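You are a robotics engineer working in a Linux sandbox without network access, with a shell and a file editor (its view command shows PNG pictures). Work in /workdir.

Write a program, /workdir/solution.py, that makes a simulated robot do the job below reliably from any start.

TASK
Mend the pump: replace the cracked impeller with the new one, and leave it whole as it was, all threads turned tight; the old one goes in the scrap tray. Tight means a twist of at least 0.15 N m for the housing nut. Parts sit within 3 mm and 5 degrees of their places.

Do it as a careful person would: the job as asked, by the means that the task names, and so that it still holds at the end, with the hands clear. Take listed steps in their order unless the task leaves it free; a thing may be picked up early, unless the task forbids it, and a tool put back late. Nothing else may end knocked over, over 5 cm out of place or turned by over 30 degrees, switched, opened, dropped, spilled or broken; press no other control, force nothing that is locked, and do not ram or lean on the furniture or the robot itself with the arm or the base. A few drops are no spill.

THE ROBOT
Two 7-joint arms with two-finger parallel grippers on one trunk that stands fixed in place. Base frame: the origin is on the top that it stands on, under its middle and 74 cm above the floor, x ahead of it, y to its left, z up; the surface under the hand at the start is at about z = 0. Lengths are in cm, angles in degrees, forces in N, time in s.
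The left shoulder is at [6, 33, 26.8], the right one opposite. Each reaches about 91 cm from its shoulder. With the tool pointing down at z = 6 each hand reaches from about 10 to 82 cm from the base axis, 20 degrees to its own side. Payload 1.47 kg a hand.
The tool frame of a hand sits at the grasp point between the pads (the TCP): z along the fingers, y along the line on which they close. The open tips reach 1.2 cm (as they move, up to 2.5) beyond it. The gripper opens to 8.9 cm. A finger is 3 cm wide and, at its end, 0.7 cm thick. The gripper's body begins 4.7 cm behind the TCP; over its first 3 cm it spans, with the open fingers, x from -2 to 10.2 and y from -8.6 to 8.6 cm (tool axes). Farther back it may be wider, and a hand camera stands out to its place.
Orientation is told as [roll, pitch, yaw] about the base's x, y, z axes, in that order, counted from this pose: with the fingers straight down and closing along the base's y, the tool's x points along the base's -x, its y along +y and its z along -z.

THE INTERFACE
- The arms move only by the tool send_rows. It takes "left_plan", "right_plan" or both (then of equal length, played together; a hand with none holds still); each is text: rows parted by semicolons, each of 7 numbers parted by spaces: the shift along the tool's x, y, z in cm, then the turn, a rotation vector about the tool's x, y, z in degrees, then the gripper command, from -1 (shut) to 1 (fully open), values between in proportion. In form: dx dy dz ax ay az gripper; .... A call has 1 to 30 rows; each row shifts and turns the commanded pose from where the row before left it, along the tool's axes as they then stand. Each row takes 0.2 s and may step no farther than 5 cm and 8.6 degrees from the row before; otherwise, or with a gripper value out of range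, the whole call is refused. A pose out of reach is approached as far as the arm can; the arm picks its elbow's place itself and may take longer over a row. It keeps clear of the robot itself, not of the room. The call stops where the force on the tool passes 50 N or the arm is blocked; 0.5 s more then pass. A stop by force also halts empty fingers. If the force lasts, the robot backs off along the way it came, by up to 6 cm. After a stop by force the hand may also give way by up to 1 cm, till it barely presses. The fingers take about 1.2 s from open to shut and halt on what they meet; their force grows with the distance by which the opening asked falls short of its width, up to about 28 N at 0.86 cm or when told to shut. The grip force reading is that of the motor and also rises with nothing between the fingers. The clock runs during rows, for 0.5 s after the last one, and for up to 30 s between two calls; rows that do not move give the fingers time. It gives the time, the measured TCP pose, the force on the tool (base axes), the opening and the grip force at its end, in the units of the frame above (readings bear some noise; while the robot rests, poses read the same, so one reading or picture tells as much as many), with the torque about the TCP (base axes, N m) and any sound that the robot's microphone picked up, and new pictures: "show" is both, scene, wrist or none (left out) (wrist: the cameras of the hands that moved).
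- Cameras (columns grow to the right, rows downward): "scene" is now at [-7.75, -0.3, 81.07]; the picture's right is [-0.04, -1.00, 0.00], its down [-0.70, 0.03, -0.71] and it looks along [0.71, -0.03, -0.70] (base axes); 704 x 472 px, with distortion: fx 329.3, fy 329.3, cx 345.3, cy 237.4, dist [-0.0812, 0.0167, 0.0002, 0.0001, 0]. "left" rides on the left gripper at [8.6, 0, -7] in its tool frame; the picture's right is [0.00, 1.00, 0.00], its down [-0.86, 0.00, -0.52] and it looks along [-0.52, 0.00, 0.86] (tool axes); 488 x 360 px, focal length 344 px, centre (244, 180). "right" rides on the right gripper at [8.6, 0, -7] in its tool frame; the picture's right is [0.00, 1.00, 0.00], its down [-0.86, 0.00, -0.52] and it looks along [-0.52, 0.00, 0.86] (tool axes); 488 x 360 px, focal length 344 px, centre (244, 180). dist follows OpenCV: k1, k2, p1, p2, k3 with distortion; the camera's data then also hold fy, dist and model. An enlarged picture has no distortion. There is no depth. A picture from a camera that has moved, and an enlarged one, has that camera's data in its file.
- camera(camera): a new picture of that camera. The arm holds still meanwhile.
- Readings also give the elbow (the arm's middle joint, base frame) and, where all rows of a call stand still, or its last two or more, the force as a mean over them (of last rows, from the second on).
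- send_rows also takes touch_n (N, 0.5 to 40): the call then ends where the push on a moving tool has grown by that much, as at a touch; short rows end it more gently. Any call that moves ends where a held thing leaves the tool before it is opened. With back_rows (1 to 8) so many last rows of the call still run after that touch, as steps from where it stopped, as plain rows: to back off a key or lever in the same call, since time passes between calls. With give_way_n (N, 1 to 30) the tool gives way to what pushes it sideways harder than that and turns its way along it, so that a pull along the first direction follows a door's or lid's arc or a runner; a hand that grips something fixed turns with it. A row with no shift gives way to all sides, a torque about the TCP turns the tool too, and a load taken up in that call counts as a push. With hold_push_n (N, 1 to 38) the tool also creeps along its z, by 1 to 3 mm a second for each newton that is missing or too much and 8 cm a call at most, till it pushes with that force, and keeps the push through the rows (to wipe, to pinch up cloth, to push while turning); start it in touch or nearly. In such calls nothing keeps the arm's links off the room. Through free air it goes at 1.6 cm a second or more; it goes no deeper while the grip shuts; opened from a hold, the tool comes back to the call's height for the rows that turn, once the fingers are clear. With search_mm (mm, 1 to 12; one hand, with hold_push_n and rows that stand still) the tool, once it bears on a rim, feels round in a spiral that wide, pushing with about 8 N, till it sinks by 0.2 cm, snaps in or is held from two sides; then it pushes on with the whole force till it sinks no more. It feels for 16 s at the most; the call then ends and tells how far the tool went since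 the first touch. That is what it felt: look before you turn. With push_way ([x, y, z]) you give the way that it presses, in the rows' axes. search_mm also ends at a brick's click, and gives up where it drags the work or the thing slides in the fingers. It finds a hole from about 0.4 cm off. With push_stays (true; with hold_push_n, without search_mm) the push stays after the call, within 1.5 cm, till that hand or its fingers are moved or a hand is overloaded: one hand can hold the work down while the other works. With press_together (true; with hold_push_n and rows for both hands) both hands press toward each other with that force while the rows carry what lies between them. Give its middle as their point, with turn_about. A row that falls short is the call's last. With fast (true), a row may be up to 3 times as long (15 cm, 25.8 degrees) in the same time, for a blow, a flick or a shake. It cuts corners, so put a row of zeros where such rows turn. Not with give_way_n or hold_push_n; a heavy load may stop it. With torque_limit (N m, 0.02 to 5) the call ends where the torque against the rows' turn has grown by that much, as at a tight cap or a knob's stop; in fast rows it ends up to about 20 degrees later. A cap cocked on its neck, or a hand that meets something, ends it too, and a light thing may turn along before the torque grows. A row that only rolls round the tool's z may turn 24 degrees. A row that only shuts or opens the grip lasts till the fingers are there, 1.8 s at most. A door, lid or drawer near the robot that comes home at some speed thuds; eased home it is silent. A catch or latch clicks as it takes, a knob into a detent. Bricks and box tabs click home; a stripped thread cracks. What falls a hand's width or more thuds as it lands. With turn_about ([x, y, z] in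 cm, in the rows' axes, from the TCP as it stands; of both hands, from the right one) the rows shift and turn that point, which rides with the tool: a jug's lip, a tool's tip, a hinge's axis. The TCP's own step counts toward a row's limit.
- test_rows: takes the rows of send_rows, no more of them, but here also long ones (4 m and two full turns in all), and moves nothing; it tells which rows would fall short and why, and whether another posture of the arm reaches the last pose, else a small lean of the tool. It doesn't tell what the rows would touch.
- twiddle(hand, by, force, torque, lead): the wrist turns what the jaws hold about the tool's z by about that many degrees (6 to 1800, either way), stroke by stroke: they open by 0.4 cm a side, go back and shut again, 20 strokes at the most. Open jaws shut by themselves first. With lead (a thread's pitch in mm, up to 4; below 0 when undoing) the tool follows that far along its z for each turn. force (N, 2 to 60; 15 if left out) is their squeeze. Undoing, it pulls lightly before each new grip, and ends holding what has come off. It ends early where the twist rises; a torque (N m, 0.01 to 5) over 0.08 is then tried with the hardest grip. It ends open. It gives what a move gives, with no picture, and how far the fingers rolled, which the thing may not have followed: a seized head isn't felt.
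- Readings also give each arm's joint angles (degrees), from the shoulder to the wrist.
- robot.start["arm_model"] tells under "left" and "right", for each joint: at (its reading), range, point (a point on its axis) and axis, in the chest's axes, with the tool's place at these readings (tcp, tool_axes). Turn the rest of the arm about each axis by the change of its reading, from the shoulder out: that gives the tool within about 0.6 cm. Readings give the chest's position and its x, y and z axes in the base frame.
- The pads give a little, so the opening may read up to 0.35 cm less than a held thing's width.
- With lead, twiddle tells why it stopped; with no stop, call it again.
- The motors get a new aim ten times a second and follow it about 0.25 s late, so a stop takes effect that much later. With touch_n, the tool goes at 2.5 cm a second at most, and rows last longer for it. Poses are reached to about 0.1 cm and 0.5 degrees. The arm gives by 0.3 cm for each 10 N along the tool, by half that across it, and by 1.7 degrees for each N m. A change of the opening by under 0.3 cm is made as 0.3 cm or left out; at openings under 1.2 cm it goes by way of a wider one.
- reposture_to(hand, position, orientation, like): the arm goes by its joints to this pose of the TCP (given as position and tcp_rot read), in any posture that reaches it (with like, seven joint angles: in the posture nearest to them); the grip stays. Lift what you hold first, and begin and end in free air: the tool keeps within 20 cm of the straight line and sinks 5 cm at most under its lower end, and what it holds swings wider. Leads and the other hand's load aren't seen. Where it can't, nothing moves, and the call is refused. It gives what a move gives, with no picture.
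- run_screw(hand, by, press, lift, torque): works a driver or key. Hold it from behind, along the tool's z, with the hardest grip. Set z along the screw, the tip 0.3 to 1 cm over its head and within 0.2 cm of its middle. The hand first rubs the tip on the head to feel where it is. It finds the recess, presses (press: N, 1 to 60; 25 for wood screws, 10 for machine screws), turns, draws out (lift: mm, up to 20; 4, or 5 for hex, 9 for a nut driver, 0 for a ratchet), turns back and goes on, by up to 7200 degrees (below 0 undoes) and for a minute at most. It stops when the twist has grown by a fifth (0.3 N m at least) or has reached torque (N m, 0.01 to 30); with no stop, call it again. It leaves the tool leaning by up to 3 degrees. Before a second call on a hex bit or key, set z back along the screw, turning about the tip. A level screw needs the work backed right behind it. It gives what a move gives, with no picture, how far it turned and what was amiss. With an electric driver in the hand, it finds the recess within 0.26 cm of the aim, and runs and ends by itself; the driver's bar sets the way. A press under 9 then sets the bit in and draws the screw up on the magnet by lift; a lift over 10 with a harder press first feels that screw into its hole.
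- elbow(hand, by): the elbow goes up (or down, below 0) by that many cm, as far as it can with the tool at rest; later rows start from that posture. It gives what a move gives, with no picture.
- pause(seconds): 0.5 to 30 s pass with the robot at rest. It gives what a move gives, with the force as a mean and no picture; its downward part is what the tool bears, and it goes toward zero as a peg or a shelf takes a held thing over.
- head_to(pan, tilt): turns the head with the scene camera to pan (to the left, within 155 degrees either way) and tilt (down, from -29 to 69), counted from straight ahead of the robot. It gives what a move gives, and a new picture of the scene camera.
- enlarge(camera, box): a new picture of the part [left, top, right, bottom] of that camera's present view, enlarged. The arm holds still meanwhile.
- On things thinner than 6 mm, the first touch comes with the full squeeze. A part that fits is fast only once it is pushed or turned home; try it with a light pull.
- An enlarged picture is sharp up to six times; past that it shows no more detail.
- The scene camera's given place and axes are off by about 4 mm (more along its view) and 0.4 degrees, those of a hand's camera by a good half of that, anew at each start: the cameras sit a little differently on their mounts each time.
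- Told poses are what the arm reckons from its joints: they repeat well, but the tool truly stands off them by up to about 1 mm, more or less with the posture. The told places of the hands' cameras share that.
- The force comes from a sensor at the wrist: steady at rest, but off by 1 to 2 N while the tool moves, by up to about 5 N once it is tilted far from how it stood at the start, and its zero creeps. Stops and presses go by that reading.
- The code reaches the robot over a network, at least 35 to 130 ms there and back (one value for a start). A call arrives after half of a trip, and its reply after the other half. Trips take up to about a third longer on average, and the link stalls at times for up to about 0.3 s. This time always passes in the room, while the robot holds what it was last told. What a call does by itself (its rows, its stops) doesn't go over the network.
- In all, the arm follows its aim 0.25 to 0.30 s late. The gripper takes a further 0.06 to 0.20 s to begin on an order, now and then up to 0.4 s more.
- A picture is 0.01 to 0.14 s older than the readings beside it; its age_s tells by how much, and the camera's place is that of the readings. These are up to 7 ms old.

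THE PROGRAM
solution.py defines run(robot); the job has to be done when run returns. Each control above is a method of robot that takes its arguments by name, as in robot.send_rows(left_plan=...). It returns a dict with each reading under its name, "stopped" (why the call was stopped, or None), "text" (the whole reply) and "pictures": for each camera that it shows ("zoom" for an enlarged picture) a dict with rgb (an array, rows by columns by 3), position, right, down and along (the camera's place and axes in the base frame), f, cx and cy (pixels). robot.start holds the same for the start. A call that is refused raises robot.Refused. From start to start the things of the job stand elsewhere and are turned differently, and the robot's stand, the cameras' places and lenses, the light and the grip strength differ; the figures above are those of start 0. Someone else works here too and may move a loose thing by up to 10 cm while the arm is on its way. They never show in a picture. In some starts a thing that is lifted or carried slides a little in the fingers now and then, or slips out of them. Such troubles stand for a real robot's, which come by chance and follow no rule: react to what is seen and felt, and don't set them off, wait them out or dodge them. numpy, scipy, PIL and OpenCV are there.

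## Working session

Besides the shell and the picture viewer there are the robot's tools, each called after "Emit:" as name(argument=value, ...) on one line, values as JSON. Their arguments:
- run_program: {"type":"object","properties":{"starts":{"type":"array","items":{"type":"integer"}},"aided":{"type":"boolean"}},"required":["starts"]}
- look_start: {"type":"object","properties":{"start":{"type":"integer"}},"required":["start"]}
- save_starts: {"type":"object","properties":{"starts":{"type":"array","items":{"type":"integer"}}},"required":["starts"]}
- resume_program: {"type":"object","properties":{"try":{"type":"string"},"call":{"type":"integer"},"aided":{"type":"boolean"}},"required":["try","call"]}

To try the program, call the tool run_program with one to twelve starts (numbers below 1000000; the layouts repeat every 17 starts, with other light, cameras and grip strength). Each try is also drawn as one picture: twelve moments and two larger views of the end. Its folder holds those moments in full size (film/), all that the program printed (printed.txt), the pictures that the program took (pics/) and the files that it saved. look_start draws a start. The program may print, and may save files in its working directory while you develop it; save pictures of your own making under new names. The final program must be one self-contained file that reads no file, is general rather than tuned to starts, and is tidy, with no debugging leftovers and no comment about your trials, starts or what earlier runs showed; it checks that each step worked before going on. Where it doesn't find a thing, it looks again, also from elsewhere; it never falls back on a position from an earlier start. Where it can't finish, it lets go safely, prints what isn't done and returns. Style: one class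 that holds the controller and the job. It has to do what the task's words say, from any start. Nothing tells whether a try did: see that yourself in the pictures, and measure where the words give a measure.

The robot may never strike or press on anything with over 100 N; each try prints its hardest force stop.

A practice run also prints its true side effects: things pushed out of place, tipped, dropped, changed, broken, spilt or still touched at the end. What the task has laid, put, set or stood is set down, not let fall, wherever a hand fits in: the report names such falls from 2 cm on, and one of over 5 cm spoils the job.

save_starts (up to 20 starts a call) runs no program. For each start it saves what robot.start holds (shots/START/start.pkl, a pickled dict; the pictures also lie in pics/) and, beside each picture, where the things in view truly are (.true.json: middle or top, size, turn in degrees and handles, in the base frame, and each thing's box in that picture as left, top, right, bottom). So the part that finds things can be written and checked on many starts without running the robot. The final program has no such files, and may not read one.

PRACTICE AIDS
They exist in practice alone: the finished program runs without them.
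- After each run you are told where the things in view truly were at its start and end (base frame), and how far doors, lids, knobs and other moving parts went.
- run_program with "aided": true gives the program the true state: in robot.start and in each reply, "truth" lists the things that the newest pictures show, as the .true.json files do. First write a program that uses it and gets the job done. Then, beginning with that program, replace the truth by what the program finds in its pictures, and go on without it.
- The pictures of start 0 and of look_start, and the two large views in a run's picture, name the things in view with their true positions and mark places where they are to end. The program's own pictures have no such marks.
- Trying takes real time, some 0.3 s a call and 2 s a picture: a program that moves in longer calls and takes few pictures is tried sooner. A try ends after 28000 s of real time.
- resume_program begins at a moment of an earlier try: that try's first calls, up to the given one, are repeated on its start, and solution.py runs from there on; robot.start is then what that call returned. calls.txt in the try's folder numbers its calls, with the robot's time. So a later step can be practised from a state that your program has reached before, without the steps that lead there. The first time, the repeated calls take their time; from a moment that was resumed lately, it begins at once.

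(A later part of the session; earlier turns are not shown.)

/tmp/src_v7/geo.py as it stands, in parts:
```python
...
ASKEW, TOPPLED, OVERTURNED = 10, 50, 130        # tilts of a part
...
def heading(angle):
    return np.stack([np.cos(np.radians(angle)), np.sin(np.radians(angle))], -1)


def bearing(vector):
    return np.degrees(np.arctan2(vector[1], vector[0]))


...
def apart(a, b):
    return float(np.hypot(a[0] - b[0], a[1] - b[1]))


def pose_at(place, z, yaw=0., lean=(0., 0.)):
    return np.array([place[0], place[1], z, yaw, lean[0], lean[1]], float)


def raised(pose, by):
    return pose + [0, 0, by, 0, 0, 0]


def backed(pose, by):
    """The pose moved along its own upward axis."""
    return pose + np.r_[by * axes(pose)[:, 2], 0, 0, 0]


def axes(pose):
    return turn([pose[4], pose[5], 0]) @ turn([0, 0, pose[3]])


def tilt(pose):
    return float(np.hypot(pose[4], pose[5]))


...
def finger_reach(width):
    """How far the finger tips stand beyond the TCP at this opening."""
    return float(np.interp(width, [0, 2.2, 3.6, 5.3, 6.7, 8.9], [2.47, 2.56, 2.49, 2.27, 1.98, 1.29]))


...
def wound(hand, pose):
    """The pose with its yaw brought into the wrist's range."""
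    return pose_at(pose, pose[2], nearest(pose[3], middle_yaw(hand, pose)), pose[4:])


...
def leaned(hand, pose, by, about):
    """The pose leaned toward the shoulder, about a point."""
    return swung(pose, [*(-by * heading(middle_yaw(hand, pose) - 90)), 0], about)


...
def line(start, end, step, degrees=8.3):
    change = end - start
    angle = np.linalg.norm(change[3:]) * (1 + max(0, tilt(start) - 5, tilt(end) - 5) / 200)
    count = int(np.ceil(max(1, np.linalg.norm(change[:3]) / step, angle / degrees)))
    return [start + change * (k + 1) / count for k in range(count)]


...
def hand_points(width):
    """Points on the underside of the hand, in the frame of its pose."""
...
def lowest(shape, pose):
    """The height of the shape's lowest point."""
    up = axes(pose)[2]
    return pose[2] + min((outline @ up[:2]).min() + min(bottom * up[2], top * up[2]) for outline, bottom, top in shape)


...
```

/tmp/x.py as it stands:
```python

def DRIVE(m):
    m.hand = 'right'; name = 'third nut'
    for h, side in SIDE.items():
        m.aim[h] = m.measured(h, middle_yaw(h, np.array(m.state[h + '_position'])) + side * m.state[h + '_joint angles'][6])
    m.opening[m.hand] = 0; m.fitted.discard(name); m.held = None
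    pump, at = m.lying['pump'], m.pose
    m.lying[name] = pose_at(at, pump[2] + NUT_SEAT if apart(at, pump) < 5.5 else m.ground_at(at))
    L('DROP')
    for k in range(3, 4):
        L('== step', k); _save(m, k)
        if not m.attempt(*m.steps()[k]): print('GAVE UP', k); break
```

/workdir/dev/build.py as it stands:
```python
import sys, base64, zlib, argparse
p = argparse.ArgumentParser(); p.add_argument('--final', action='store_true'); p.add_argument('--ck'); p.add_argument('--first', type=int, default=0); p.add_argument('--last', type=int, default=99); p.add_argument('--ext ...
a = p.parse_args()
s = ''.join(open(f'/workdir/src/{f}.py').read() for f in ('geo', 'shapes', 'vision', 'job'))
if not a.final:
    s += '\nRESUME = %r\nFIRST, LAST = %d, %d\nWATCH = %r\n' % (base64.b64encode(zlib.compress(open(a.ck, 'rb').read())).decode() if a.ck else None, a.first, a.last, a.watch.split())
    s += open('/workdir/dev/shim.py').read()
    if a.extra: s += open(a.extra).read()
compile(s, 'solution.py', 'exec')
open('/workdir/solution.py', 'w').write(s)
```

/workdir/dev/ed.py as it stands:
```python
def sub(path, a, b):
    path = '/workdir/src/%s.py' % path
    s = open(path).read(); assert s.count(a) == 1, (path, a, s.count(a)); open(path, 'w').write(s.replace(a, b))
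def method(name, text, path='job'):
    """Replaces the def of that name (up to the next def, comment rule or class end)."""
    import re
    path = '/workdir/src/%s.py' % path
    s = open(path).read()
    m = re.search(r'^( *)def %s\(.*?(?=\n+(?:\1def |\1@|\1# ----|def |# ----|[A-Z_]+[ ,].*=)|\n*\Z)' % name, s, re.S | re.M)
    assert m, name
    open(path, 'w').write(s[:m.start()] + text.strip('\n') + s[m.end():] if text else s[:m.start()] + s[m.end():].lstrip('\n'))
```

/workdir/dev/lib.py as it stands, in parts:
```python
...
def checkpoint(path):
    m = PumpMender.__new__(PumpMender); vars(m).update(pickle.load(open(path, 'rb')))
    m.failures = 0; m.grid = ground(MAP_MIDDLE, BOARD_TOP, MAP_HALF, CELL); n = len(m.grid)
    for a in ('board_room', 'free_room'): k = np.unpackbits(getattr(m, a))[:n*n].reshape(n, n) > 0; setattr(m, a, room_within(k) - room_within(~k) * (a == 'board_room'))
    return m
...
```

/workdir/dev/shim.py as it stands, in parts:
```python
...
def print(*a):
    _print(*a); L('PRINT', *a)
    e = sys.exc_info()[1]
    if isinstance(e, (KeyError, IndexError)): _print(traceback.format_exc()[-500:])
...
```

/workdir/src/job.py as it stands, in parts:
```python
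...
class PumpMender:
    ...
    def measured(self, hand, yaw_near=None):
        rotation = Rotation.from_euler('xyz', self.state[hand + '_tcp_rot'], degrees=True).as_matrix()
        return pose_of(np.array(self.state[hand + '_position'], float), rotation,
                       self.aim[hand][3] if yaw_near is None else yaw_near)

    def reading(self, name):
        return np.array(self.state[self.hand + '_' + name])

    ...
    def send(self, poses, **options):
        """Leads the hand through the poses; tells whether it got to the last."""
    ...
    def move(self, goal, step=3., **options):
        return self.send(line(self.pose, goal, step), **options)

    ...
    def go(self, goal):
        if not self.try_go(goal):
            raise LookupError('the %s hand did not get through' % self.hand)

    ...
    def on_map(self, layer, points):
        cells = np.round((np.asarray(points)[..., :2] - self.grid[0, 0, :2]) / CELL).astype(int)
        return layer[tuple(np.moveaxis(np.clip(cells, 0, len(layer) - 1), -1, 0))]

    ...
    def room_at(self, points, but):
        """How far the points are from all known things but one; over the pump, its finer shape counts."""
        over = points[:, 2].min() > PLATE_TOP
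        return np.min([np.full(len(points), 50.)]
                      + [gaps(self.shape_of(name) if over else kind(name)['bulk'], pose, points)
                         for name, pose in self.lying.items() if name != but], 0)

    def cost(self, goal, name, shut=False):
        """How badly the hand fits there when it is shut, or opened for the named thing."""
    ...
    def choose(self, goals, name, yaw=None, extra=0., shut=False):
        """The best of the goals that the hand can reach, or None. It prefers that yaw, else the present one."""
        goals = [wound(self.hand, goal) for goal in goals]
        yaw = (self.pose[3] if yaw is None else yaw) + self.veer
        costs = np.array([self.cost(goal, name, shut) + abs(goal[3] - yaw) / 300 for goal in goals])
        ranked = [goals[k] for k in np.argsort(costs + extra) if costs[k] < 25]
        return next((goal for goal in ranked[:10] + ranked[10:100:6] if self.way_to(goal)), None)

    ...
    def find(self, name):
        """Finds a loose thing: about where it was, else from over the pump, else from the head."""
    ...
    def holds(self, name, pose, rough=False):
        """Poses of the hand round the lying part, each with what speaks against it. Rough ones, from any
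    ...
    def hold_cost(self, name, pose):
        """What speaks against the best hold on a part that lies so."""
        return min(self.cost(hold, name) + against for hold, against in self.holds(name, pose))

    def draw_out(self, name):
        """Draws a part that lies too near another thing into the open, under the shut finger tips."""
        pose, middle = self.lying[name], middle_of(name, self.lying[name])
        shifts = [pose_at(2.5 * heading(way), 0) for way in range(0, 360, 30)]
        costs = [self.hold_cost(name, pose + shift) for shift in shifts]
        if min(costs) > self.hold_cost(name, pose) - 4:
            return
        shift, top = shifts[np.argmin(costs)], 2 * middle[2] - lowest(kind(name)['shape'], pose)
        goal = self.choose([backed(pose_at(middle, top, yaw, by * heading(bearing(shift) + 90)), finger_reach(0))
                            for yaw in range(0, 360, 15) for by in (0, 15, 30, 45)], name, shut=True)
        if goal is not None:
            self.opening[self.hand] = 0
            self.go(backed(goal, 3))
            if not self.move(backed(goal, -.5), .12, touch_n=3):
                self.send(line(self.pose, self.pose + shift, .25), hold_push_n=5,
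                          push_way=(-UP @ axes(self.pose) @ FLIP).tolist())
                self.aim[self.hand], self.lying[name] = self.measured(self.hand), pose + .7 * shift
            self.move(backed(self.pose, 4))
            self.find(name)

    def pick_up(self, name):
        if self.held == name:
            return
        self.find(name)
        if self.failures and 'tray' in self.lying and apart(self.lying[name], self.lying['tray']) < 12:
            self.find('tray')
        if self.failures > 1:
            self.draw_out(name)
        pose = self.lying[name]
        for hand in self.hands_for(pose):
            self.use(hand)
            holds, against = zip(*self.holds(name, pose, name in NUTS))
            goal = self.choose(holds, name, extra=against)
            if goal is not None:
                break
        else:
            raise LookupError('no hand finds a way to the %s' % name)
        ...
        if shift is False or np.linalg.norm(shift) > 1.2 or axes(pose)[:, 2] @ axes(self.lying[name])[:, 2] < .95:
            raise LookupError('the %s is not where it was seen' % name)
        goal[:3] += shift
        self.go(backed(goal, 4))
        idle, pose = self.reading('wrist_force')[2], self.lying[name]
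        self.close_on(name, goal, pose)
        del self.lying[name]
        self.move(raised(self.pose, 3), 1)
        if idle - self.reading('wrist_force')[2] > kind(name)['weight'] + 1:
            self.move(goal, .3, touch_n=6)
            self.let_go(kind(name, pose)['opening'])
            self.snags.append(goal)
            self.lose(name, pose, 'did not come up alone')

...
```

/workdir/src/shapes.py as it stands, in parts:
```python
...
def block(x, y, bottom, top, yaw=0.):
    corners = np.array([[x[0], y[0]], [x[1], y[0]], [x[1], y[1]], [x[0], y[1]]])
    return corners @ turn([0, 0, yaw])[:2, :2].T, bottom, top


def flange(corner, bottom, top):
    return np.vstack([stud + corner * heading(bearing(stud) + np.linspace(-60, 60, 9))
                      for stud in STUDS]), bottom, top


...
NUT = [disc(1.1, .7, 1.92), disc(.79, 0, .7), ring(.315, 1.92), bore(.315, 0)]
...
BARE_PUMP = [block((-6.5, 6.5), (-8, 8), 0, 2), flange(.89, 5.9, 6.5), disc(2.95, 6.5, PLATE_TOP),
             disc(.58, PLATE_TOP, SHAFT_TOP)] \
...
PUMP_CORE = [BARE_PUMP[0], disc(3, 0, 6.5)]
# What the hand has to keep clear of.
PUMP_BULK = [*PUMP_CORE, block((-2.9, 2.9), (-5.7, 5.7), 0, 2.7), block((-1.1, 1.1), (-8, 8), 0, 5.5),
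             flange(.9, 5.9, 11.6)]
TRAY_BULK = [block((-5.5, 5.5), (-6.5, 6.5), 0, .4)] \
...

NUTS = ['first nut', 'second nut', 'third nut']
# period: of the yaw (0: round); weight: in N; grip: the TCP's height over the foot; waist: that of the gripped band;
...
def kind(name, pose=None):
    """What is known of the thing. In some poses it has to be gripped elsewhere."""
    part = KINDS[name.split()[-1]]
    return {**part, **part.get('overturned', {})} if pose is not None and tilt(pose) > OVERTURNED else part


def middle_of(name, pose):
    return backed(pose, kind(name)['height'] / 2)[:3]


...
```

```bash
cd /workdir && python3 - <<'E'
exec(open('dev/ed.py').read())
sub('shapes', "PUMP_BULK = [*PUMP_CORE, block((-2.9, 2.9), (-5.7, 5.7), 0, 2.7), block((-1.1, 1.1), (-8, 8), 0, 5.5),\n             flange(.9, 5.9, 11.6)]",
 "PUMP_BULK = [BARE_PUMP[0], block((-2.9, 2.9), (-5.7, 5.7), 0, 2.5), block((-1.1, 1.1), (-8, 8), 0, 5.5),\n             flange(1., 0, 11.7)]")
exec(open('dev/lib.py').read())
m = checkpoint('runs/041_start130/ck03.pkl'); m.hand='right'; name='third nut'; m.fitted.discard(name)
pose = m.lying[name] = pose_at((62.45,-5.05),2.92,90)
H = sorted([(m.cost(h,name), a, h) for h,a in m.holds(name,pose,True)], key=lambda t:t[0]+t[1])
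for c,a,h in H[:6]: print(round(c,1), a, h)
print(m.hold_cost(name,pose), [int(m.hold_cost(name, pose+pose_at(2.5*heading(w),0))) for w in range(0,360,30)])
middle=middle_of(name,pose); top=2*middle[2]-lowest(NUT,pose)
for way in (-30,-60, -90):
  for by in (0,15,30,45,60):
    gs=[wound('right',backed(pose_at(middle, top, yaw, by * heading(way + 90)), finger_reach(0))) for yaw in range(0,360,15)]
    print(way, by, np.round([m.cost(g,name,True) for g in gs]).astype(int))
g=H[0][2]; pts=hand_points(4.2)@axes(g).T+g[:3]; print(np.c_[pts, m.room_at(pts,name), m.on_map(m.free_room, pts)])
E
```

```text
25.5 4.0 [  62.964   -5.663    6.02  -230.       0.       0.   ]
28.3 5.0 [  62.682   -5.803    6.025 -230.       4.437   -8.962]
27.2 7.688916352771473 [  62.135   -6.073    6.33  -230.      13.312  -26.885]
31.8 6.0 [  62.402   -5.941    6.167 -230.       8.874  -17.923]
35.2 4.0 [  62.724   -5.802    6.02  -250.       0.       0.   ]
21.4 19.0 [  63.414   -6.014    5.816 -225.      14.142   14.142]
52.458270217376295 [19, 47, 90, 156, 135, 66, 32, 18, 12, 5, 4, 6]
-30 0 [ 90 114 129  85  68  62  51  44  45  52  68  81  85  96 107  86  70  74  73  66  57  69  76  90]
-30 15 [44 55 69 56 46 37 35 35 31 27 29 36 41 40 43 51 49 39 38 36 37 33 38 39]
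-30 30 [32 44 51 32 27 26 28 29 29 30 30 30 29 29 28 27 28 26 28 29 29 30 30 30]
-30 45 [58 70 75 57 52 52 53 55 57 60 60 60 63 57 53 51 51 51 52 54 56 57 57 57]
-30 60 [105 118 123 106 101 101 108 123 149 167 178 169 149 137 109 101 100  99 100 101 102 103 103 103]
-60 0 [ 90 114 129  85  68  62  51  44  45  52  68  81  85  96 107  86  70  74  73  66  57  69  76  90]
-60 15 [46 56 72 53 36 35 32 28 27 30 32 37 42 41 48 49 37 34 32 32 32 34 37 42]
-60 30 [25 39 48 30 19 23 22 19 21 22 22 22 23 24 25 25 19 21 20 20 21 22 22 22]
-60 45 [24 35 40 21 15 15 16 18 20 22 22 22 22 19 17 15 14 14 15 17 19 20 21 21]
-60 60 [30 43 47 30 24 44 59 69 87 85 68 50 44 30 25 23 22 22 22 23 23 25 27 28]
-90 0 [ 90 114 129  85  68  62  51  44  45  52  68  81  85  96 107  86  70  74  73  66  57  69  76  90]
-90 15 [50 69 80 50 41 37 29 30 34 38 43 50 48 53 60 44 40 35 33 34 37 43 45 52]
-90 30 [40 56 58 36 32 24 23 27 29 29 28 32 38 41 36 29 30 23 22 26 30 30 28 32]
-90 45 [36 46 47 31 21 20 24 27 28 28 29 29 33 31 24 23 20 18 22 25 26 27 28 29]
-90 60 [37 49 58 52 61 79 90 82 66 53 41 34 34 33 29 26 24 24 26 28 29 32 33 34]
[[ 61.998  -7.779   3.608   0.708  15.5  ]
 [ 61.385  -8.293   3.608   0.889  15.   ]
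 [ 60.713  -6.247   3.608   0.034  17.5  ]
 [ 60.1    -6.761   3.608   0.261  16.5  ]
 [ 61.171  -9.126   6.02    2.799  14.5  ]
 [ 59.102 -10.861   9.52    4.427  12.5  ]
 [ 59.242  -6.828   6.02    0.509  16.5  ]
 [ 57.174  -8.563   9.52    3.14   15.   ]
 [ 65.216  -5.079   3.608   0.708  17.992]
 [ 65.829  -4.565   3.608   0.708  18.295]
 [ 63.93   -3.547   3.608   0.208  19.689]
 [ 64.543  -3.033   3.608   0.208  20.091]
 [ 66.686  -4.498   6.02    2.523  18.197]
 [ 68.754  -2.762   9.52    3.12   19.5  ]
 [ 64.758  -2.2     6.02    0.214  20.992]
 [ 66.826  -0.464   9.52    2.441  22.098]
 [ 73.482 -11.197  10.72    7.02   11.5  ]
 [ 73.482 -11.197  15.02    9.258  11.5  ]
 [ 70.035 -14.089  10.72    7.02    8.5  ]
 [ 70.035 -14.089  15.02   11.32    8.5  ]
 [ 66.588 -16.982  10.72    7.527   5.697]
 [ 66.588 -16.982  15.02   11.32    5.697]
 [ 70.911  -8.133  10.72    6.18   14.5  ]
 [ 70.911  -8.133  15.02    8.62   14.5  ]
 [ 67.464 -11.025  10.72    7.32   11.5  ]
 [ 67.464 -11.025  15.02    8.297  11.5  ]
 [ 64.017 -13.918  10.72    7.617   9.189]
 [ 64.017 -13.918  15.02    8.319   9.189]
 [ 68.34   -5.068  10.72    4.32   17.5  ]
 [ 68.34   -5.068  15.02    6.036  17.5  ]
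 [ 64.893  -7.961  10.72    4.474  14.992]
 [ 64.893  -7.961  15.02    4.474  14.992]
 [ 61.445 -10.854  10.72    4.499  12.5  ]
 [ 61.445 -10.854  15.02    4.499  12.5  ]
 [ 65.126  -1.238  10.72    1.347  21.992]
 [ 65.126  -1.238  15.02    2.42   21.992]
 [ 61.679  -4.131  10.72   -0.215  19.5  ]
 [ 61.679  -4.131  15.02    2.42   19.5  ]
 [ 58.231  -7.023  10.72    1.323  16.5  ]
 [ 58.231  -7.023  15.02    2.42   16.5  ]
 [ 59.75   -1.833  17.02    4.42   21.5  ]
 [ 59.75   -1.833  22.02    9.42   21.5  ]
 [ 59.75   -1.833  27.02   14.42   21.5  ]
 [ 58.04   -6.531  17.02    4.42   17.   ]
 [ 58.04   -6.531  22.02    9.42   17.   ]
 [ 58.04   -6.531  27.02   14.42   17.   ]
 [ 61.254 -10.361  17.02    4.42   13.   ]
 [ 61.254 -10.361  22.02    9.42   13.   ]
 [ 61.254 -10.361  27.02   14.42   13.   ]
 [ 66.178  -9.493  17.02    6.35   13.295]
 [ 66.178  -9.493  22.02    9.42   13.295]
 [ 66.178  -9.493  27.02   14.42   13.295]
 [ 67.888  -4.795  17.02    5.508  17.5  ]
 [ 67.888  -4.795  22.02    9.42   17.5  ]
 [ 67.888  -4.795  27.02   14.42   17.5  ]
 [ 64.674  -0.964  17.02    4.42   22.091]
 [ 64.674  -0.964  22.02    9.42   22.091]
 [ 64.674  -0.964  27.02   14.42   22.091]]
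```

```bash
cd /workdir && python3 - <<'E'
exec(open('dev/ed.py').read())
sub('job', '''        goal = self.choose([backed(pose_at(middle, top, yaw, by * heading(bearing(shift) + 90)), finger_reach(0))
                            for yaw in range(0, 360, 15) for by in (0, 15, 30, 45)], name, shut=True)
''', '''        leans = [by * heading(bearing(shift) + way) for by in (0, 15, 30, 45) for way in (60, 90, 120)]
        goal = self.choose([backed(pose_at(middle, top, yaw, lean), finger_reach(0))
                            for yaw in range(0, 360, 20) for lean in leans], name, shut=True)
''')
E
python3 dev/mkres.py 041_start130 "third nut"
```

```text
resume at call 274
```

Emit:
resume_program(try="041_start130", call=274, aided=true)

```text
start 130: the program ran to its end; ended at 983 s after 306 calls; force stops 0; side effects: none; picture: runs/043_start130/film.png
truly, at the start (base frame, cm): impeller middle [69.4, 13.9, 1.6], turned 109.0 degrees; pump housing middle [60.0, -2.2, 9.9], turned -180.0 degrees; housing nut middle [60.0, -5.6, 11.5], turned -180.0 degrees; housing nut middle [64.0, 1.3, 11.5], turned -180.0 degrees; housing nut middle [56.0, 1.3, 11.5], turned -180.0 degrees; scrap tray top [81.5, -9.0, 1.3], turned 180.0 degrees; striped t-shirt middle [47.0, -31.8, 3.9], its own corners (two of the hem, then the upper outer ends) [[46.5, -39.9, 0.6], [44.7, -32.3, 0.5], [56.8, -30.2, 0.5], [39.7, -37.9, 0.7]], the middle of its top edge [52.3, -22.8, 0.5], 17% lying open; water pump body middle [60.0, -1.0, 6.4], turned 180.0 degrees; white washing basket middle [48.0, -32.7, 4.5], turned 180.0 degrees; water pump kit board middle [60.0, -3.0, 0.5], turned 180.0 degrees
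truly, at the end (base frame, cm): impeller middle [69.4, 14.0, 1.6], turned 110.0 degrees; pump housing middle [60.0, -2.1, 9.9], turned 180.0 degrees; housing nut middle [46.2, -1.1, 1.9], turned -4.0 degrees; housing nut middle [60.1, -13.1, 1.9], turned -12.0 degrees; housing nut middle [62.2, -4.9, 4.1], turned -75.0 degrees; scrap tray top [81.5, -9.0, 1.3], turned -180.0 degrees; blue enamel mug middle [33.4, -79.8, 16.0], turned -30.0 degrees; egg middle [55.0, -77.0, 14.1], turned 20.0 degrees; striped t-shirt middle [47.0, -31.8, 3.9], its own corners (two of the hem, then the upper outer ends) [[46.5, -39.9, 0.6], [44.7, -32.3, 0.5], [56.8, -30.2, 0.5], [39.7, -37.9, 0.7]], the middle of its top edge [52.3, -22.8, 0.5], 17% lying open; white washing basket middle [48.0, -32.7, 4.5], turned 180.0 degrees
To take off the third nut: the third nut is not in sight.
To take off the third nut: no hand finds a way to the third nut.
To take off the third nut: the third nut did not come up alone.
To take off the third nut: no hand finds a way to the third nut.
To take off the third nut: no hand finds a way to the third nut.
To take off the third nut: no hand finds a way to the third nut.
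To take off the third nut: no hand finds a way to the third nut.
To take off the third nut: no hand finds a way to the third nut.
To take off the third nut: no hand finds a way to the third nut.
To take off the third nut: no hand finds a way to the third nut.
To take off the third nut: no hand finds a way to the third nut.
To take off the third nut: no hand finds a way to the third nut.
GAVE UP 3
end 982.5
```

```bash
cd /workdir; grep -v "^   test" runs/043_start130/log.txt | sed -n '/draw_out/,$p' | cut -c1-250 | sed 's/TRUTH.*housing nut \(\[62[^;]*\);.*/TRUTH \1/' | head -75
```

```text
> draw_out third nut
> choose third nut
    goal [  63.37   -6.47    6.59 -120.     38.97   22.5 ] cost 84.623
   152 send 667.5 r [64.57, -8.43, 22.87] [-40.9, 20.6, -127.8] F [0.6, 1.0, -0.1] Tz 0.14 w 0.0 j7 -61.5   
   153 send 674.1 r [64.46, -8.25, 8.6] [-40.9, 20.6, -127.8] F [0.3, 0.6, -0.4] Tz 0.08 w 0.0 j7 -73.0  {'touch_n': 12} 
   154 send 678.6 r [63.77, -7.0, 7.19] [-41.0, 20.6, -127.8] F [0.4, 0.0, 0.7] Tz 0.1 w 0.0 j7 -73.9  {'touch_n': 3} ['stopped in row 20 (right hand): TOUCH']
   155 send 681.4 r [64.98, -9.22, 4.86] [-41.0, 20.6, -127.8] F [0.1, 0.7, 0.6] Tz 0.07 w 0.0 j7 -74.8  {'hold_push_n': 5, 'push_way': [-0.35184164840470183, 0.6141103100942158, 0.7064530992810834]} 
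   156 send 682.4 r [66.39, -11.66, 7.73] [-40.9, 20.6, -127.7] F [0.3, 0.8, -0.2] Tz 0.09 w 0.0 j7 -72.5   
> find third nut
> inspect third nut 3
> choose third nut
    goal [ 63.37  -6.47  17.92 -60.     0.     0.  ] cost 0.0
   159 send 686.4 r [63.38, -6.46, 19.98] [0.1, -0.2, -60.2] F [0.2, 0.3, -0.2] Tz 0.0 w 8.88 j7 -117.1   
   160 send 688.0 r [63.35, -6.38, 17.86] [0.0, -0.1, -60.2] F [0.0, 0.4, -0.6] Tz 0.01 w 8.88 j7 -117.6  {'touch_n': 12} 
    TRUTH housing nut [62.5, -5.1, 4.1] t0 y-77.0
    match 94 third nut r 3 [63.37 -6.47  2.92 91.41  0.    0.  ] q 0.00 moved [0. 0. 0.] 0.0s n 1
    match 95 third nut r 3 [63.19 -2.02 11.31 91.22 63.99  1.36] q 0.62 moved [-0.58  5.18 10.39] 3.5s n 170
> inspect third nut 3 -60.0
> choose third nut
    goal [  63.37   -6.47   17.92 -180.      0.      0.  ] cost 0.0
   164 send 695.5 r [63.36, -6.45, 20.05] [-0.1, 0.2, 179.9] F [-0.1, 0.9, -0.4] Tz 0.01 w 8.88 j7 -2.1   
   165 send 697.2 r [63.33, -6.44, 17.91] [-0.1, 0.2, -179.9] F [0.3, 0.9, 0.2] Tz 0.0 w 8.88 j7 -3.0  {'touch_n': 12} 
    match 96 third nut r 3 [62.39 -5.04  2.92 91.96  0.    0.  ] q 0.96 moved [-0.98  1.43  0.  ] 0.0s n 1
> choose third nut
    goal [  63.35   -6.01    5.82 -225.     14.14   14.14] cost 22.59
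   169 send 700.7 r [66.98, -9.61, 20.08] [-5.8, -17.6, 136.8] F [-0.1, 1.0, -0.3] Tz 0.03 w 4.23 j7 39.3   
   170 send 705.3 r [64.64, -7.29, 10.96] [0.1, -20.1, 134.9] F [0.1, 0.6, 0.1] Tz 0.04 w 4.23 j7 39.5  {'touch_n': 12} 
    match 97 third nut r 1 [62.29 -4.89  2.92 90.9   0.    0.  ] q 0.98 moved [-0.1   0.15  0.  ] 0.1s n 1
   173 send 707.0 r [64.27, -6.82, 9.6] [0.1, -20.1, 134.9] F [-0.1, 0.8, 0.4] Tz 0.05 w 4.23 j7 38.7  {'touch_n': 12} 
   174 send 709.0 r [63.34, -6.01, 6.19] [0.1, -20.1, 134.8] F [-0.3, -0.5, 0.7] Tz 0.02 w 4.23 j7 37.3  {'touch_n': 6} 
   175 send 710.0 r [63.43, -5.93, 6.14] [-0.4, -19.8, 135.4] F [0.7, -0.6, 3.5] Tz -0.01 w 4.23 j7 36.8  {'touch_n': 6} 
   176 send 711.4 r [63.26, -5.87, 6.02] [-0.2, -19.6, 135.2] F [1.2, 0.1, 3.2] Tz 0.04 w 2.24 j7 36.9   
   177 send 712.5 r [63.47, -6.22, 8.81] [-0.1, -19.1, 135.0] F [5.3, -2.9, -2.0] Tz 0.11 w 2.24 j7 38.0 foot -4.90  
   178 send 715.1 r [63.29, -5.89, 6.03] [-0.1, -19.7, 135.2] F [0.6, 0.1, 1.8] Tz 0.02 w 2.24 j7 36.9 foot -7.67 {'touch_n': 6} 
> let_go 4.2
   179 send 716.3 r [63.28, -5.92, 5.92] [-0.2, -19.6, 135.1] F [0.7, -1.5, 1.2] Tz 0.0 w 4.23 j7 36.9   
   180 send 717.7 r [64.29, -6.9, 10.06] [-0.2, -19.6, 135.2] F [0.6, 0.9, -0.4] Tz 0.06 w 4.23 j7 38.6   
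PRINT To take off the third nut: the third nut did not come up alone.
   183 send 723.5 r [25.37, -56.05, 32.9] [-0.1, -0.1, 61.0] F [0.0, 1.0, 0.2] Tz -0.01 w 4.23 j7 33.4   
> tuck right
   184 repo 727.1 r [25.22, -56.02, 32.96] [0.1, -0.2, 130.2] F [-0.2, 1.0, -0.6] Tz 0.0 w 4.23 j7 31.9  {'position': [25.28362829059618, -55.981333293569335, 33.0], 'orientation': [0, 0, 130.0], 'like': [10, -49, -39, 130, -29, 92, 35]} 
> pick_up third nut
> find third nut
> inspect third nut 3
> choose third nut
    goal [  62.29   -4.89   17.92 -300.      0.      0.  ] cost 0.059
   187 send 734.1 r [62.54, -4.96, 20.16] [-0.2, 0.1, 59.8] F [-0.1, 0.8, -0.2] Tz -0.01 w 8.88 j7 144.5   
   188 send 736.5 r [62.56, -4.99, 18.02] [-0.2, 0.1, 59.8] F [0.3, 0.7, -0.2] Tz 0.0 w 8.88 j7 144.4  {'touch_n': 12} 
    TRUTH [62.5, -5.1, 4.1] t0 y-76.0
    match 98 third nut r 3 [62.47 -4.98  2.92 88.9   0.    0.  ] q 0.98 moved [ 0.18 -0.09  0.  ] 0.0s n 1
> draw_out third nut
> choose third nut
    goal [  63.34   -6.49    6.59 -120.     38.97   22.5 ] cost 84.747
   192 send 745.2 r [64.6, -8.6, 23.03] [-40.8, 20.8, -127.9] F [0.0, 0.3, -0.4] Tz 0.04 w 0.0 j7 -45.1   
   193 send 751.8 r [64.57, -8.34, 8.72] [-40.8, 20.7, -128.0] F [0.2, 0.5, 0.2] Tz 0.06 w 0.0 j7 -53.6  {'touch_n': 12} 
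   194 send 756.4 r [63.78, -7.01, 7.19] [-40.8, 20.6, -128.0] F [0.5, 0.6, 0.3] Tz 0.1 w 0.0 j7 -54.0  {'touch_n': 3} ['stopped in row 20 (right hand): TOUCH']
   195 send 759.2 r [65.06, -9.13, 4.93] [-40.9, 20.7, -128.0] F [-1.5, 0.3, 3.5] Tz 0.07 w 0.0 j7 -55.8  {'hold_push_n': 5, 'push_way': [-0.3518416484047018, 0.6116405872132575, 0.7085924403500813]} 
   196 send 760.2 r [66.47, -11.68, 7.58] [-40.7, 20.7, -128.0] F [-0.3, 0.9, -0.2] Tz 0.05 w 0.0 j7 -55.2   
> find third nut
> inspect third nut 3
> choose third nut
    goal [  63.34   -6.49   17.92 -240.      0.      0.  ] cost 0.0
   199 send 765.7 r [63.35, -6.56, 19.83] [-0.1, 0.0, 120.1] F [0.0, 0.7, 0.0] Tz 0.0 w 8.88 j7 84.8   
   200 send 767.4 r [63.34, -6.59, 17.76] [-0.1, -0.1, 120.2] F [-0.4, 0.8, -0.3] Tz 0.0 w 8.88 j7 84.5  {'touch_n': 12} 
    match 99 third nut r 3 [62.33 -4.94  2.92 86.68  0.    0.  ] q 0.96 moved [-1.02  1.56  0.  ] 0.0s n 1
> choose third nut
    goal None cost 
   203 send 773.9 r [25.19, -55.95, 32.87] [-0.1, -0.2, 45.3] F [-0.1, 0.3, -0.3] Tz 0.0 w 8.88 j7 101.4   
> choose third nut
    goal None cost 
PRINT To take off the third nut: no hand finds a way to the third nut.
> pick_up third nut
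> find third nut
> inspect third nut 3
   206 send 776.0 l [25.31, 55.99, 33.0] [-0.1, -0.2, -115.2] F [0.6, 1.1, -0.1] Tz -0.01 w 8.88 j7 -1.4   
```

```bash
cd /workdir && for r in 038_start147 038_start149 038_start150 038_start151 038_start152 038_start153 038_start154 038_start155 037_start146 037_start148; do echo "== $r: $(grep -c . runs/$r/printed.txt)"; cut -d: -f2 runs/$r/printed.txt | uniq -c | tr '\n' '|' | cut -c1-420; echo; grep -A4 "^DROP" runs/$r/log.txt | grep TRUTH | cut -c1-120; done
```

```text
== 038_start147: 3
      1  the old impeller slipped out of the fingers.|      1  the new impeller slipped out of the fingers.|      1 end 774.0|

    TRUTH cracked impeller [60.9, 0.7, 9.8] t39 y177.0
    TRUTH impeller [49.8, 15.5, 1.1] t180 y42.0
== 038_start149: 5
      1  the old impeller slipped out of the fingers.|      1  the left hand did not get through.|      1  the old impeller slipped out of the fingers.|      1  the new impeller slipped out of the fingers.|      1 end 791.9|

    TRUTH cracked impeller [39.5, 2.4, 2.0] t0 y-118.0; scrap tray [39.0, 11.6, 2.3] t0 y-90.0
    TRUTH impeller [20.4, -3.3, 2.0] t0 y-47.0
== 038_start150: 18
      1  the old impeller slipped out of the fingers.|      3  the old impeller was missed by the fingers.|      1  the new impeller slipped out of the fingers.|     11  the new impeller is not in sight.|      1 GAVE UP 6|      1 end 1327.8|

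    TRUTH cracked impeller [29.8, 4.5, 2.4] t0 y-94.0; scrap tray [29.8, 8.3, 2.3] t0 y56.0
    TRUTH impeller [-2.1, 24.2, 2.4] t90 y-8.0
== 038_start151: 7
      3  the housing slipped out of the fingers.|      1  the housing is not where it was seen.|      1  the old impeller slipped out of the fingers.|      1  the new impeller slipped out of the fingers.|      1 end 1041.8|

    TRUTH cracked impeller [65.8, -6.2, 4.2] t0 y174.0
    TRUTH impeller [43.2, 2.1, 2.0] t180 y-36.0; housing nut [45.9, -1.1, 1.9] t0 y1.0
== 038_start152: 3
      1  the old impeller slipped out of the fingers.|      1  the new impeller slipped out of the fingers.|      1 end 675.3|

    TRUTH cracked impeller [31.0, -7.5, 4.2] t0 y-114.0
    TRUTH impeller [22.4, -1.1, 2.0] t0 y16.0
== 038_start153: 4
      1  the housing slipped out of the fingers.|      1  the old impeller slipped out of the fingers.|      1  the new impeller slipped out of the fingers.|      1 end 813.9|

    TRUTH impeller [47.7, 4.9, 2.0] t0 y-7.0
== 038_start154: 3
      1  the old impeller slipped out of the fingers.|      1  the new impeller slipped out of the fingers.|      1 end 743.7|

    TRUTH cracked impeller [70.1, -7.3, 3.1] t31 y178.0
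    TRUTH impeller [61.0, 9.7, 2.0] t0 y65.0
== 038_start155: 3
      1  the old impeller slipped out of the fingers.|      1  the new impeller slipped out of the fingers.|      1 end 631.6|

    TRUTH cracked impeller [32.0, 11.1, 2.0] t0 y-76.0
    TRUTH impeller [14.2, 8.8, 2.0] t0 y120.0
== 037_start146: 10
      1  the housing slipped out of the fingers.|      6  the housing is not in sight.|      1  the old impeller slipped out of the fingers.|      1  the new impeller slipped out of the fingers.|      1 end 2166.2|

    TRUTH pump housing [36.2, 27.6, 2.4] t180 y-171.0
    TRUTH cracked impeller [43.7, -4.7, 2.0] t0 y-108.0
    TRUTH impeller [20.0, -10.0, 2.0] t0 y164.0
== 037_start148: 5
      2  the housing slipped out of the fingers.|      1  the views of the pump do not agree.|      1  the new impeller slipped out of the fingers.|      1 end 1547.3|

    TRUTH pump housing [40.0, -14.9, 3.0] t143 y146.0; housing nut [44.0, -4.9, 1.8] t0 y8.0; housing nut [34.1, -19.1, 
    TRUTH impeller [27.3, 11.1, 2.0] t0 y-137.0
```

```bash
cd /workdir && python3 - <<'E'
exec(open('dev/ed.py').read())
method('draw_out', '''
    def draw_out(self, name):
        """Draws a flat impeller that lies too near another thing into the open, under the shut finger tips."""
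        pose = self.lying[name]
        shifts = [pose_at(2.5 * heading(way), 0) for way in range(0, 360, 30)]
        shift = min(shifts, key=lambda shift: self.hold_cost(name, pose + shift))
        if self.hold_cost(name, pose + shift) > self.hold_cost(name, pose) - 4:
            return
        top = backed(pose, kind(name)['height'])
        goal = self.choose([leaned(self.hand, pose_at(top, top[2] + finger_reach(0), yaw), by, top)
                            for yaw in range(0, 360, 30) for by in (0, 10, 20)], name, shut=True)
        if goal is not None:
            self.opening[self.hand] = 0
            self.go(raised(goal, 3))
            if not self.move(raised(goal, -.5), .12, touch_n=3):
                self.send(line(self.pose, self.pose + shift, .25), hold_push_n=5)
                self.aim[self.hand], self.lying[name] = self.measured(self.hand), pose + shift
            self.move(raised(self.pose, 4))
            self.find(name)
''')
sub('job', '''        if self.failures and 'tray' in self.lying and apart(self.lying[name], self.lying['tray']) < 12:
            self.find('tray')
        if self.failures > 1:
            self.draw_out(name)
''', '''        by_tray = 'tray' in self.lying and apart(self.lying[name], self.lying['tray']) < 12
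        if self.failures and by_tray:
            self.find('tray')
        if self.failures > 1 and 'impeller' in name and tilt(self.lying[name]) < ASKEW:
            self.draw_out(name)
''')
sub('job', "        if idle - self.reading('wrist_force')[2] > kind(name)['weight'] + 1:", "        if by_tray and idle - self.reading('wrist_force')[2] > kind(name)['weight'] + 1:")
sub('job', "'did not come up alone'", "'came up with the tray'")
sub('job', "if costs[k] < 25]", "if costs[k] < 25 + 2 * self.failures]")
E
python3 dev/mkres.py 038_start150 "old impeller"; grep -n "'impeller'" src/shapes.py; grep "match.*old impeller" runs/038_start150/log.txt | head -12 | cut -c1-150
```

```text
resume at call 293
80:    'impeller': dict(shape=IMPELLER, bulk=[disc(2.5, 0, 2.2)], radius=2.5, height=2.2, period=45, weight=.45,
    match 22 old impeller r 0.6 [ 26.04 -10.08   7.49  -0.04  -0.22   0.39] q 0.99 moved [-0.1  -0.01 -0.01] 0.4s n 4
    match 23 old impeller r 0.8 [ 26.04 -10.18  10.16  -0.02  -0.01   0.04] q 0.98 moved [-0.05  0.    0.03] 0.2s n 3
    match 24 old impeller r 3 [29.85  4.5   1.19 -4.31  0.21  0.2 ] q 0.97 moved [0.04 0.3  0.29] 0.1s n 1
    match 25 old impeller r 1 [29.85  4.47  1.29 -4.2   0.42  0.35] q 0.98 moved [ 0.   -0.02  0.09] 0.2s n 1
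    match 26 old impeller r 3 [29.85  4.47  1.26 -4.21  0.06  0.72] q 0.97 moved [-0.   -0.   -0.03] 0.2s n 1
    match 27 old impeller r 1 [29.85  4.46  1.27 -4.23 -0.31  0.43] q 0.99 moved [ 0.   -0.01  0.  ] 0.1s n 1
    match 28 old impeller r 3 [29.88  4.5   1.22 -4.28  0.24  0.22] q 0.95 moved [ 0.03  0.04 -0.04] 0.1s n 1
    match 29 old impeller r 1 [29.87  4.45  1.24 -4.2   0.28  0.03] q 0.98 moved [-0.01 -0.05  0.02] 0.2s n 1
    match 31 old impeller r 2 [29.8   4.37  1.27 -4.3  -0.46  0.5 ] q 0.99 moved [-0.07 -0.08  0.03] 0.2s n 1
```

Emit:
resume_program(try="038_start150", call=293, aided=true)

```text
start 150: the program ran to its end; ended at 620 s after 116 calls; force stops 0; side effects: none; picture: runs/044_start150/film.png
truly, at the start (base frame, cm): impeller middle [9.4, 0.4, 1.1], turned 82.0 degrees; pump housing middle [27.2, -10.0, 9.9], turned -90.0 degrees; housing nut middle [30.6, -10.0, 11.5], turned -90.0 degrees; housing nut middle [23.7, -6.0, 11.5], turned -90.0 degrees; housing nut middle [23.7, -14.0, 11.5], turned -90.0 degrees; scrap tray top [29.9, 8.5, 1.3], turned 57.0 degrees; scrap tray middle [29.9, 8.5, 2.3], turned 57.0 degrees; water pump leaflet middle [55.5, 20.2, 13.3], turned -88.0 degrees; water pump body middle [26.0, -10.0, 6.4], turned -90.0 degrees; water pump kit board middle [28.0, -10.0, 0.5], turned -90.0 degrees; striped t-shirt middle [56.9, -23.0, 3.9], its own corners (two of the hem, then the upper outer ends) [[64.9, -23.4, 0.6], [57.3, -25.3, 0.5], [55.2, -13.2, 0.5], [62.9, -30.3, 0.7]], the middle of its top edge [47.8, -17.7, 0.5], 17% lying open; white washing basket middle [57.7, -22.0, 4.5], turned -90.0 degrees
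truly, at the end (base frame, cm): impeller middle [9.4, 0.4, 1.1], turned 82.0 degrees; pump housing middle [35.2, -27.0, 3.3], turned -90.0 degrees; housing nut middle [38.1, -11.0, 1.9], turned -77.0 degrees; housing nut middle [26.0, -25.1, 1.9], turned -68.0 degrees; housing nut middle [38.0, -19.0, 1.9], turned 85.0 degrees; cracked impeller middle [32.2, 4.5, 2.4], turned -94.0 degrees; scrap tray top [32.7, 8.6, 1.3], turned 41.0 degrees; scrap tray middle [32.7, 8.6, 2.3], turned 41.0 degrees; water pump body middle [26.0, -10.0, 6.4], turned -90.0 degrees; water pump kit board middle [28.0, -10.0, 0.5], turned -90.0 degrees; water pump leaflet middle [55.5, 20.2, 13.3], turned -88.0 degrees; striped t-shirt middle [56.9, -23.0, 3.9], its own corners (two of the hem, then the upper outer ends) [[64.9, -23.4, 0.6], [57.3, -25.3, 0.5], [55.2, -13.2, 0.5], [62.9, -30.3, 0.7]], the middle of its top edge [47.8, -17.7, 0.5], 17% lying open; white washing basket middle [57.7, -22.0, 4.5], turned -90.0 degrees
To put the old impeller in the scrap tray: the old impeller was missed by the fingers.
To put the old impeller in the scrap tray: the old impeller was missed by the fingers.
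To put the old impeller in the scrap tray: the old impeller was missed by the fingers.
To put the old impeller in the scrap tray: the old impeller was missed by the fingers.
end 619.2
```

```bash
cd /workdir; grep -v "^   test" runs/044_start150/log.txt | cut -c1-210 | grep -n "" | sed -n '1,200p' | grep -v "> choose\|> inspect\|> find" | awk '/draw_out/{c++} c>=1' | head -70
```

```text
63:> draw_out old impeller
65:    goal [ 29.9    4.48   5.85 180.     0.     0.  ] cost 12.636
66:   51 send 506.0 l [29.92, 4.4, 20.01] [-0.1, 0.0, -180.0] F [0.0, -0.7, 0.2] Tz 0.0 w 0.0 j7 44.1   
67:   52 send 511.3 l [29.94, 4.46, 8.91] [-0.1, -0.1, -180.0] F [-0.6, 0.2, 0.3] Tz 0.0 w 0.0 j7 47.8  {'touch_n': 12} 
68:   53 send 517.2 l [29.9, 4.49, 5.97] [-0.1, 0.0, -180.0] F [-1.0, 0.3, 1.4] Tz -0.01 w 0.0 j7 50.3  {'touch_n': 3} ['stopped in row 27 (left hand): TOUCH']
69:   54 send 520.0 l [32.11, 3.3, 5.95] [-0.1, -0.1, -180.0] F [-2.8, 0.6, 3.6] Tz 0.0 w 0.0 j7 51.1  {'hold_push_n': 5} 
70:   55 send 521.0 l [32.08, 3.29, 9.85] [-0.1, 0.0, -180.0] F [-0.8, 0.2, 0.0] Tz -0.01 w 0.0 j7 47.9   
74:    goal [ 32.08   3.25  16.18 240.     0.     0.  ] cost 0.0
75:   58 send 524.1 l [32.07, 3.24, 19.88] [0.1, 0.0, -119.7] F [-0.8, 0.2, 0.2] Tz -0.01 w 8.87 j7 102.8   
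76:   59 send 526.5 l [32.1, 3.24, 16.05] [0.1, 0.0, -119.9] F [-0.6, 0.0, 0.3] Tz 0.0 w 8.87 j7 103.8  {'touch_n': 12} 
77:    TRUTH cracked impeller [31.3, 3.5, 2.4] t0 y-91.0; scrap tray [30.4, 7.6, 2.3] t0 y60.0
78:    match 8 old impeller r 3 [31.28  3.48  1.26 -1.19 -0.5   0.64] q 0.99 moved [-0.8   0.23  0.09] 0.1s n 1
80:    goal [ 31.48   3.29   4.21 223.88   7.09   7.16] cost 1.508
81:   63 send 530.3 l [32.18, 2.62, 9.62] [-10.0, -0.3, -136.3] F [-0.5, -0.2, 0.0] Tz -0.02 w 6.01 j7 95.2  {'touch_n': 12} 
82:    match 9 old impeller r 1 [31.29  3.52  1.27 -1.04 -0.07  0.16] q 0.97 moved [0.02 0.05 0.  ] 0.1s n 1
83:   66 send 532.0 l [31.93, 2.81, 8.16] [-10.0, -0.3, -136.3] F [-0.4, -0.4, 0.1] Tz -0.01 w 6.01 j7 96.0  {'touch_n': 12} 
84:   67 send 534.1 l [31.44, 3.31, 4.47] [-9.9, -0.3, -135.8] F [0.9, -0.7, 0.7] Tz 0.01 w 6.01 j7 98.8  {'touch_n': 6} 
85:   68 send 534.9 l [31.43, 3.32, 4.14] [-9.9, -0.3, -135.8] F [0.3, -0.3, 0.4] Tz 0.0 w 6.01 j7 99.2  {'touch_n': 6} 
86:   69 send 540.5 l [31.5, 3.34, 4.25] [-10.0, -0.3, -135.6] F [-0.8, 0.8, 3.5] Tz 0.07 w 5.49 j7 99.1   
87:   70 send 541.5 l [31.46, 3.39, 4.2] [-10.0, -0.3, -135.6] F [-0.3, 0.0, 0.0] Tz -0.01 w 5.95 j7 99.1   
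88:   71 send 542.5 l [32.07, 2.74, 9.12] [-10.0, -0.3, -135.6] F [-0.5, -0.1, -0.2] Tz -0.01 w 5.95 j7 95.9   
89:PRINT To put the old impeller in the scrap tray: the old impeller was missed by the fingers.
90:   74 send 548.5 l [24.93, 55.93, 33.06] [0.0, -0.1, -36.7] F [-0.5, 0.1, 0.6] Tz 0.0 w 5.95 j7 103.4   
91:> tuck left
92:   75 repo 550.6 l [25.35, 55.98, 32.98] [-0.1, 0.1, -130.1] F [-0.7, 0.2, 0.3] Tz -0.01 w 5.95 j7 31.6  {'position': [25.28362829059618, 55.981333293569335, 33.0], 'orientation': [0, 0, 230.0], 'like': [10, -4
93:> pick_up old impeller
97:    goal [ 31.29   3.52  16.27 120.     0.     0.  ] cost 0.0
98:   78 send 555.9 l [31.23, 3.43, 20.17] [0.1, 0.0, 119.9] F [-0.5, 0.2, 0.1] Tz 0.0 w 8.87 j7 -7.1   
99:   79 send 558.3 l [31.34, 3.5, 16.41] [0.0, 0.1, 120.1] F [-0.6, 0.0, 0.4] Tz 0.0 w 8.87 j7 -7.8  {'touch_n': 12} 
100:    TRUTH cracked impeller [31.1, 3.7, 2.4] t0 y-92.0; scrap tray [31.9, 8.2, 2.3] t0 y45.0
101:    match 10 old impeller r 3 [31.17  3.71  1.18 -2.46  0.5   0.35] q 0.93 moved [-0.13  0.18 -0.08] 0.1s n 1
105:    goal [29.84  8.27 15.9  60.    0.    0.  ] cost 0.0
106:   83 send 561.4 l [29.84, 8.27, 20.01] [0.0, 0.2, 60.0] F [-0.5, -0.1, 0.5] Tz 0.0 w 8.87 j7 -64.2   
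107:   84 send 563.9 l [29.82, 8.29, 15.92] [0.0, 0.2, 60.0] F [-0.6, 0.1, 0.5] Tz 0.0 w 8.87 j7 -64.3  {'touch_n': 12} 
108:    match 11 tray r 3 [ 31.94   8.21   0.9  -45.12   0.     0.  ] q 0.76 moved [ 2.1  -0.06  0.  ] 0.2s n 1
109:> draw_out old impeller
111:    goal [ 31.18   3.69   5.85 180.     0.     0.  ] cost 10.237
112:   88 send 569.0 l [31.22, 3.62, 20.02] [-0.1, 0.1, -180.0] F [-0.5, -0.1, 0.4] Tz -0.01 w 0.0 j7 51.0   
113:   89 send 574.3 l [31.18, 3.67, 8.93] [-0.1, 0.1, 179.9] F [-0.7, -0.1, 0.5] Tz 0.0 w 0.0 j7 49.6  {'touch_n': 12} 
114:   90 send 580.2 l [31.22, 3.66, 5.95] [-0.1, 0.1, 179.9] F [-0.7, 0.0, 0.7] Tz -0.01 w 0.0 j7 49.0  {'touch_n': 3} ['stopped in row 26 (left hand): TOUCH']
115:   91 send 583.0 l [33.37, 4.87, 5.94] [0.0, 0.0, 179.9] F [-3.6, -0.9, 4.4] Tz -0.01 w 0.0 j7 45.0  {'hold_push_n': 5} 
116:   92 send 584.0 l [33.43, 4.92, 9.88] [0.0, 0.1, 179.9] F [-0.5, 0.1, 0.4] Tz -0.01 w 0.0 j7 46.1   
120:    goal [33.33  4.96 16.18 60.    0.    0.  ] cost 0.0
121:   95 send 588.4 l [33.39, 5.02, 19.83] [-0.2, 0.0, 60.1] F [-0.8, 0.0, 0.1] Tz 0.0 w 8.87 j7 -70.1   
122:   96 send 590.9 l [33.33, 4.99, 16.05] [-0.2, 0.0, 60.3] F [-0.7, -0.2, 0.5] Tz 0.0 w 8.87 j7 -70.6  {'touch_n': 12} 
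123:    TRUTH cracked impeller [32.3, 4.4, 2.4] t0 y-94.0; scrap tray [32.4, 8.4, 2.3] t0 y46.0
124:    match 12 old impeller r 3 [32.37  4.39  1.2  -3.54  0.57  0.06] q 0.96 moved [-0.96 -0.56  0.02] 0.1s n 1
126:    goal [ 32.56   4.17   4.17 221.43   7.93   6.83] cost 10.447
127:   100 send 596.1 l [34.5, 1.93, 19.97] [-10.5, 0.3, -138.6] F [-0.7, 0.1, 0.5] Tz -0.03 w 6.01 j7 89.2   
128:   101 send 601.2 l [33.24, 3.44, 9.54] [-10.6, 0.2, -138.7] F [-0.5, -0.2, 0.5] Tz -0.02 w 6.01 j7 88.8  {'touch_n': 12} 
129:    match 13 old impeller r 1 [32.28  4.34  1.29 -3.76 -0.37  0.47] q 0.99 moved [-0.09 -0.05  0.09] 0.1s n 1
130:   104 send 602.9 l [32.91, 3.57, 8.12] [-10.6, 0.2, -138.7] F [-0.5, -0.2, 0.4] Tz -0.02 w 6.01 j7 88.0  {'touch_n': 12} 
131:   105 send 604.9 l [32.56, 4.17, 4.64] [-10.5, 0.2, -138.7] F [-0.4, -0.2, 0.4] Tz -0.02 w 6.01 j7 87.2  {'touch_n': 6} 
132:   106 send 605.9 l [32.51, 4.15, 4.29] [-10.5, 0.2, -138.7] F [0.4, -0.5, 0.3] Tz 0.0 w 6.01 j7 87.2  {'touch_n': 6} 
133:   107 send 611.5 l [32.53, 4.08, 4.37] [-10.2, 0.2, -138.5] F [-1.6, 0.4, 4.2] Tz 0.0 w 5.42 j7 87.3   
134:   108 send 612.5 l [32.47, 4.15, 4.31] [-10.6, -0.1, -138.5] F [-0.4, -0.4, 0.3] Tz -0.03 w 5.95 j7 86.9   
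135:   109 send 613.7 l [33.14, 3.46, 9.24] [-10.5, -0.1, -138.4] F [-0.2, -0.4, 0.3] Tz -0.02 w 5.95 j7 88.0   
136:PRINT To put the old impeller in the scrap tray: the old impeller was missed by the fingers.
140:    goal [ 31.94   8.21  15.9  270.     0.     0.  ] cost 0.0
141:   113 send 616.7 l [32.01, 8.28, 20.03] [-0.2, -0.2, -89.9] F [-0.7, -0.2, 0.4] Tz -0.01 w 8.83 j7 136.2   
142:   114 send 619.2 l [31.97, 8.27, 15.91] [-0.2, -0.2, -90.0] F [-0.6, -0.2, 0.6] Tz 0.0 w 8.83 j7 135.7  {'touch_n': 12} 
143:    TRUTH cracked impeller [32.2, 4.5, 2.4] t0 y-94.0; scrap tray [32.7, 8.6, 2.3] t0 y41.0
144:    match 14 tray r 3 [ 32.79   8.5    0.9  -49.06   0.     0.  ] q 0.90 moved [0.84 0.29 0.  ] 0.2s n 1
145:    match 15 old impeller r 2 [32.23  4.39  1.31 -3.84 -0.63  0.28] q 0.99 moved [-0.05  0.05  0.01] 0.1s n 1
146:PRINT end 619.2
```

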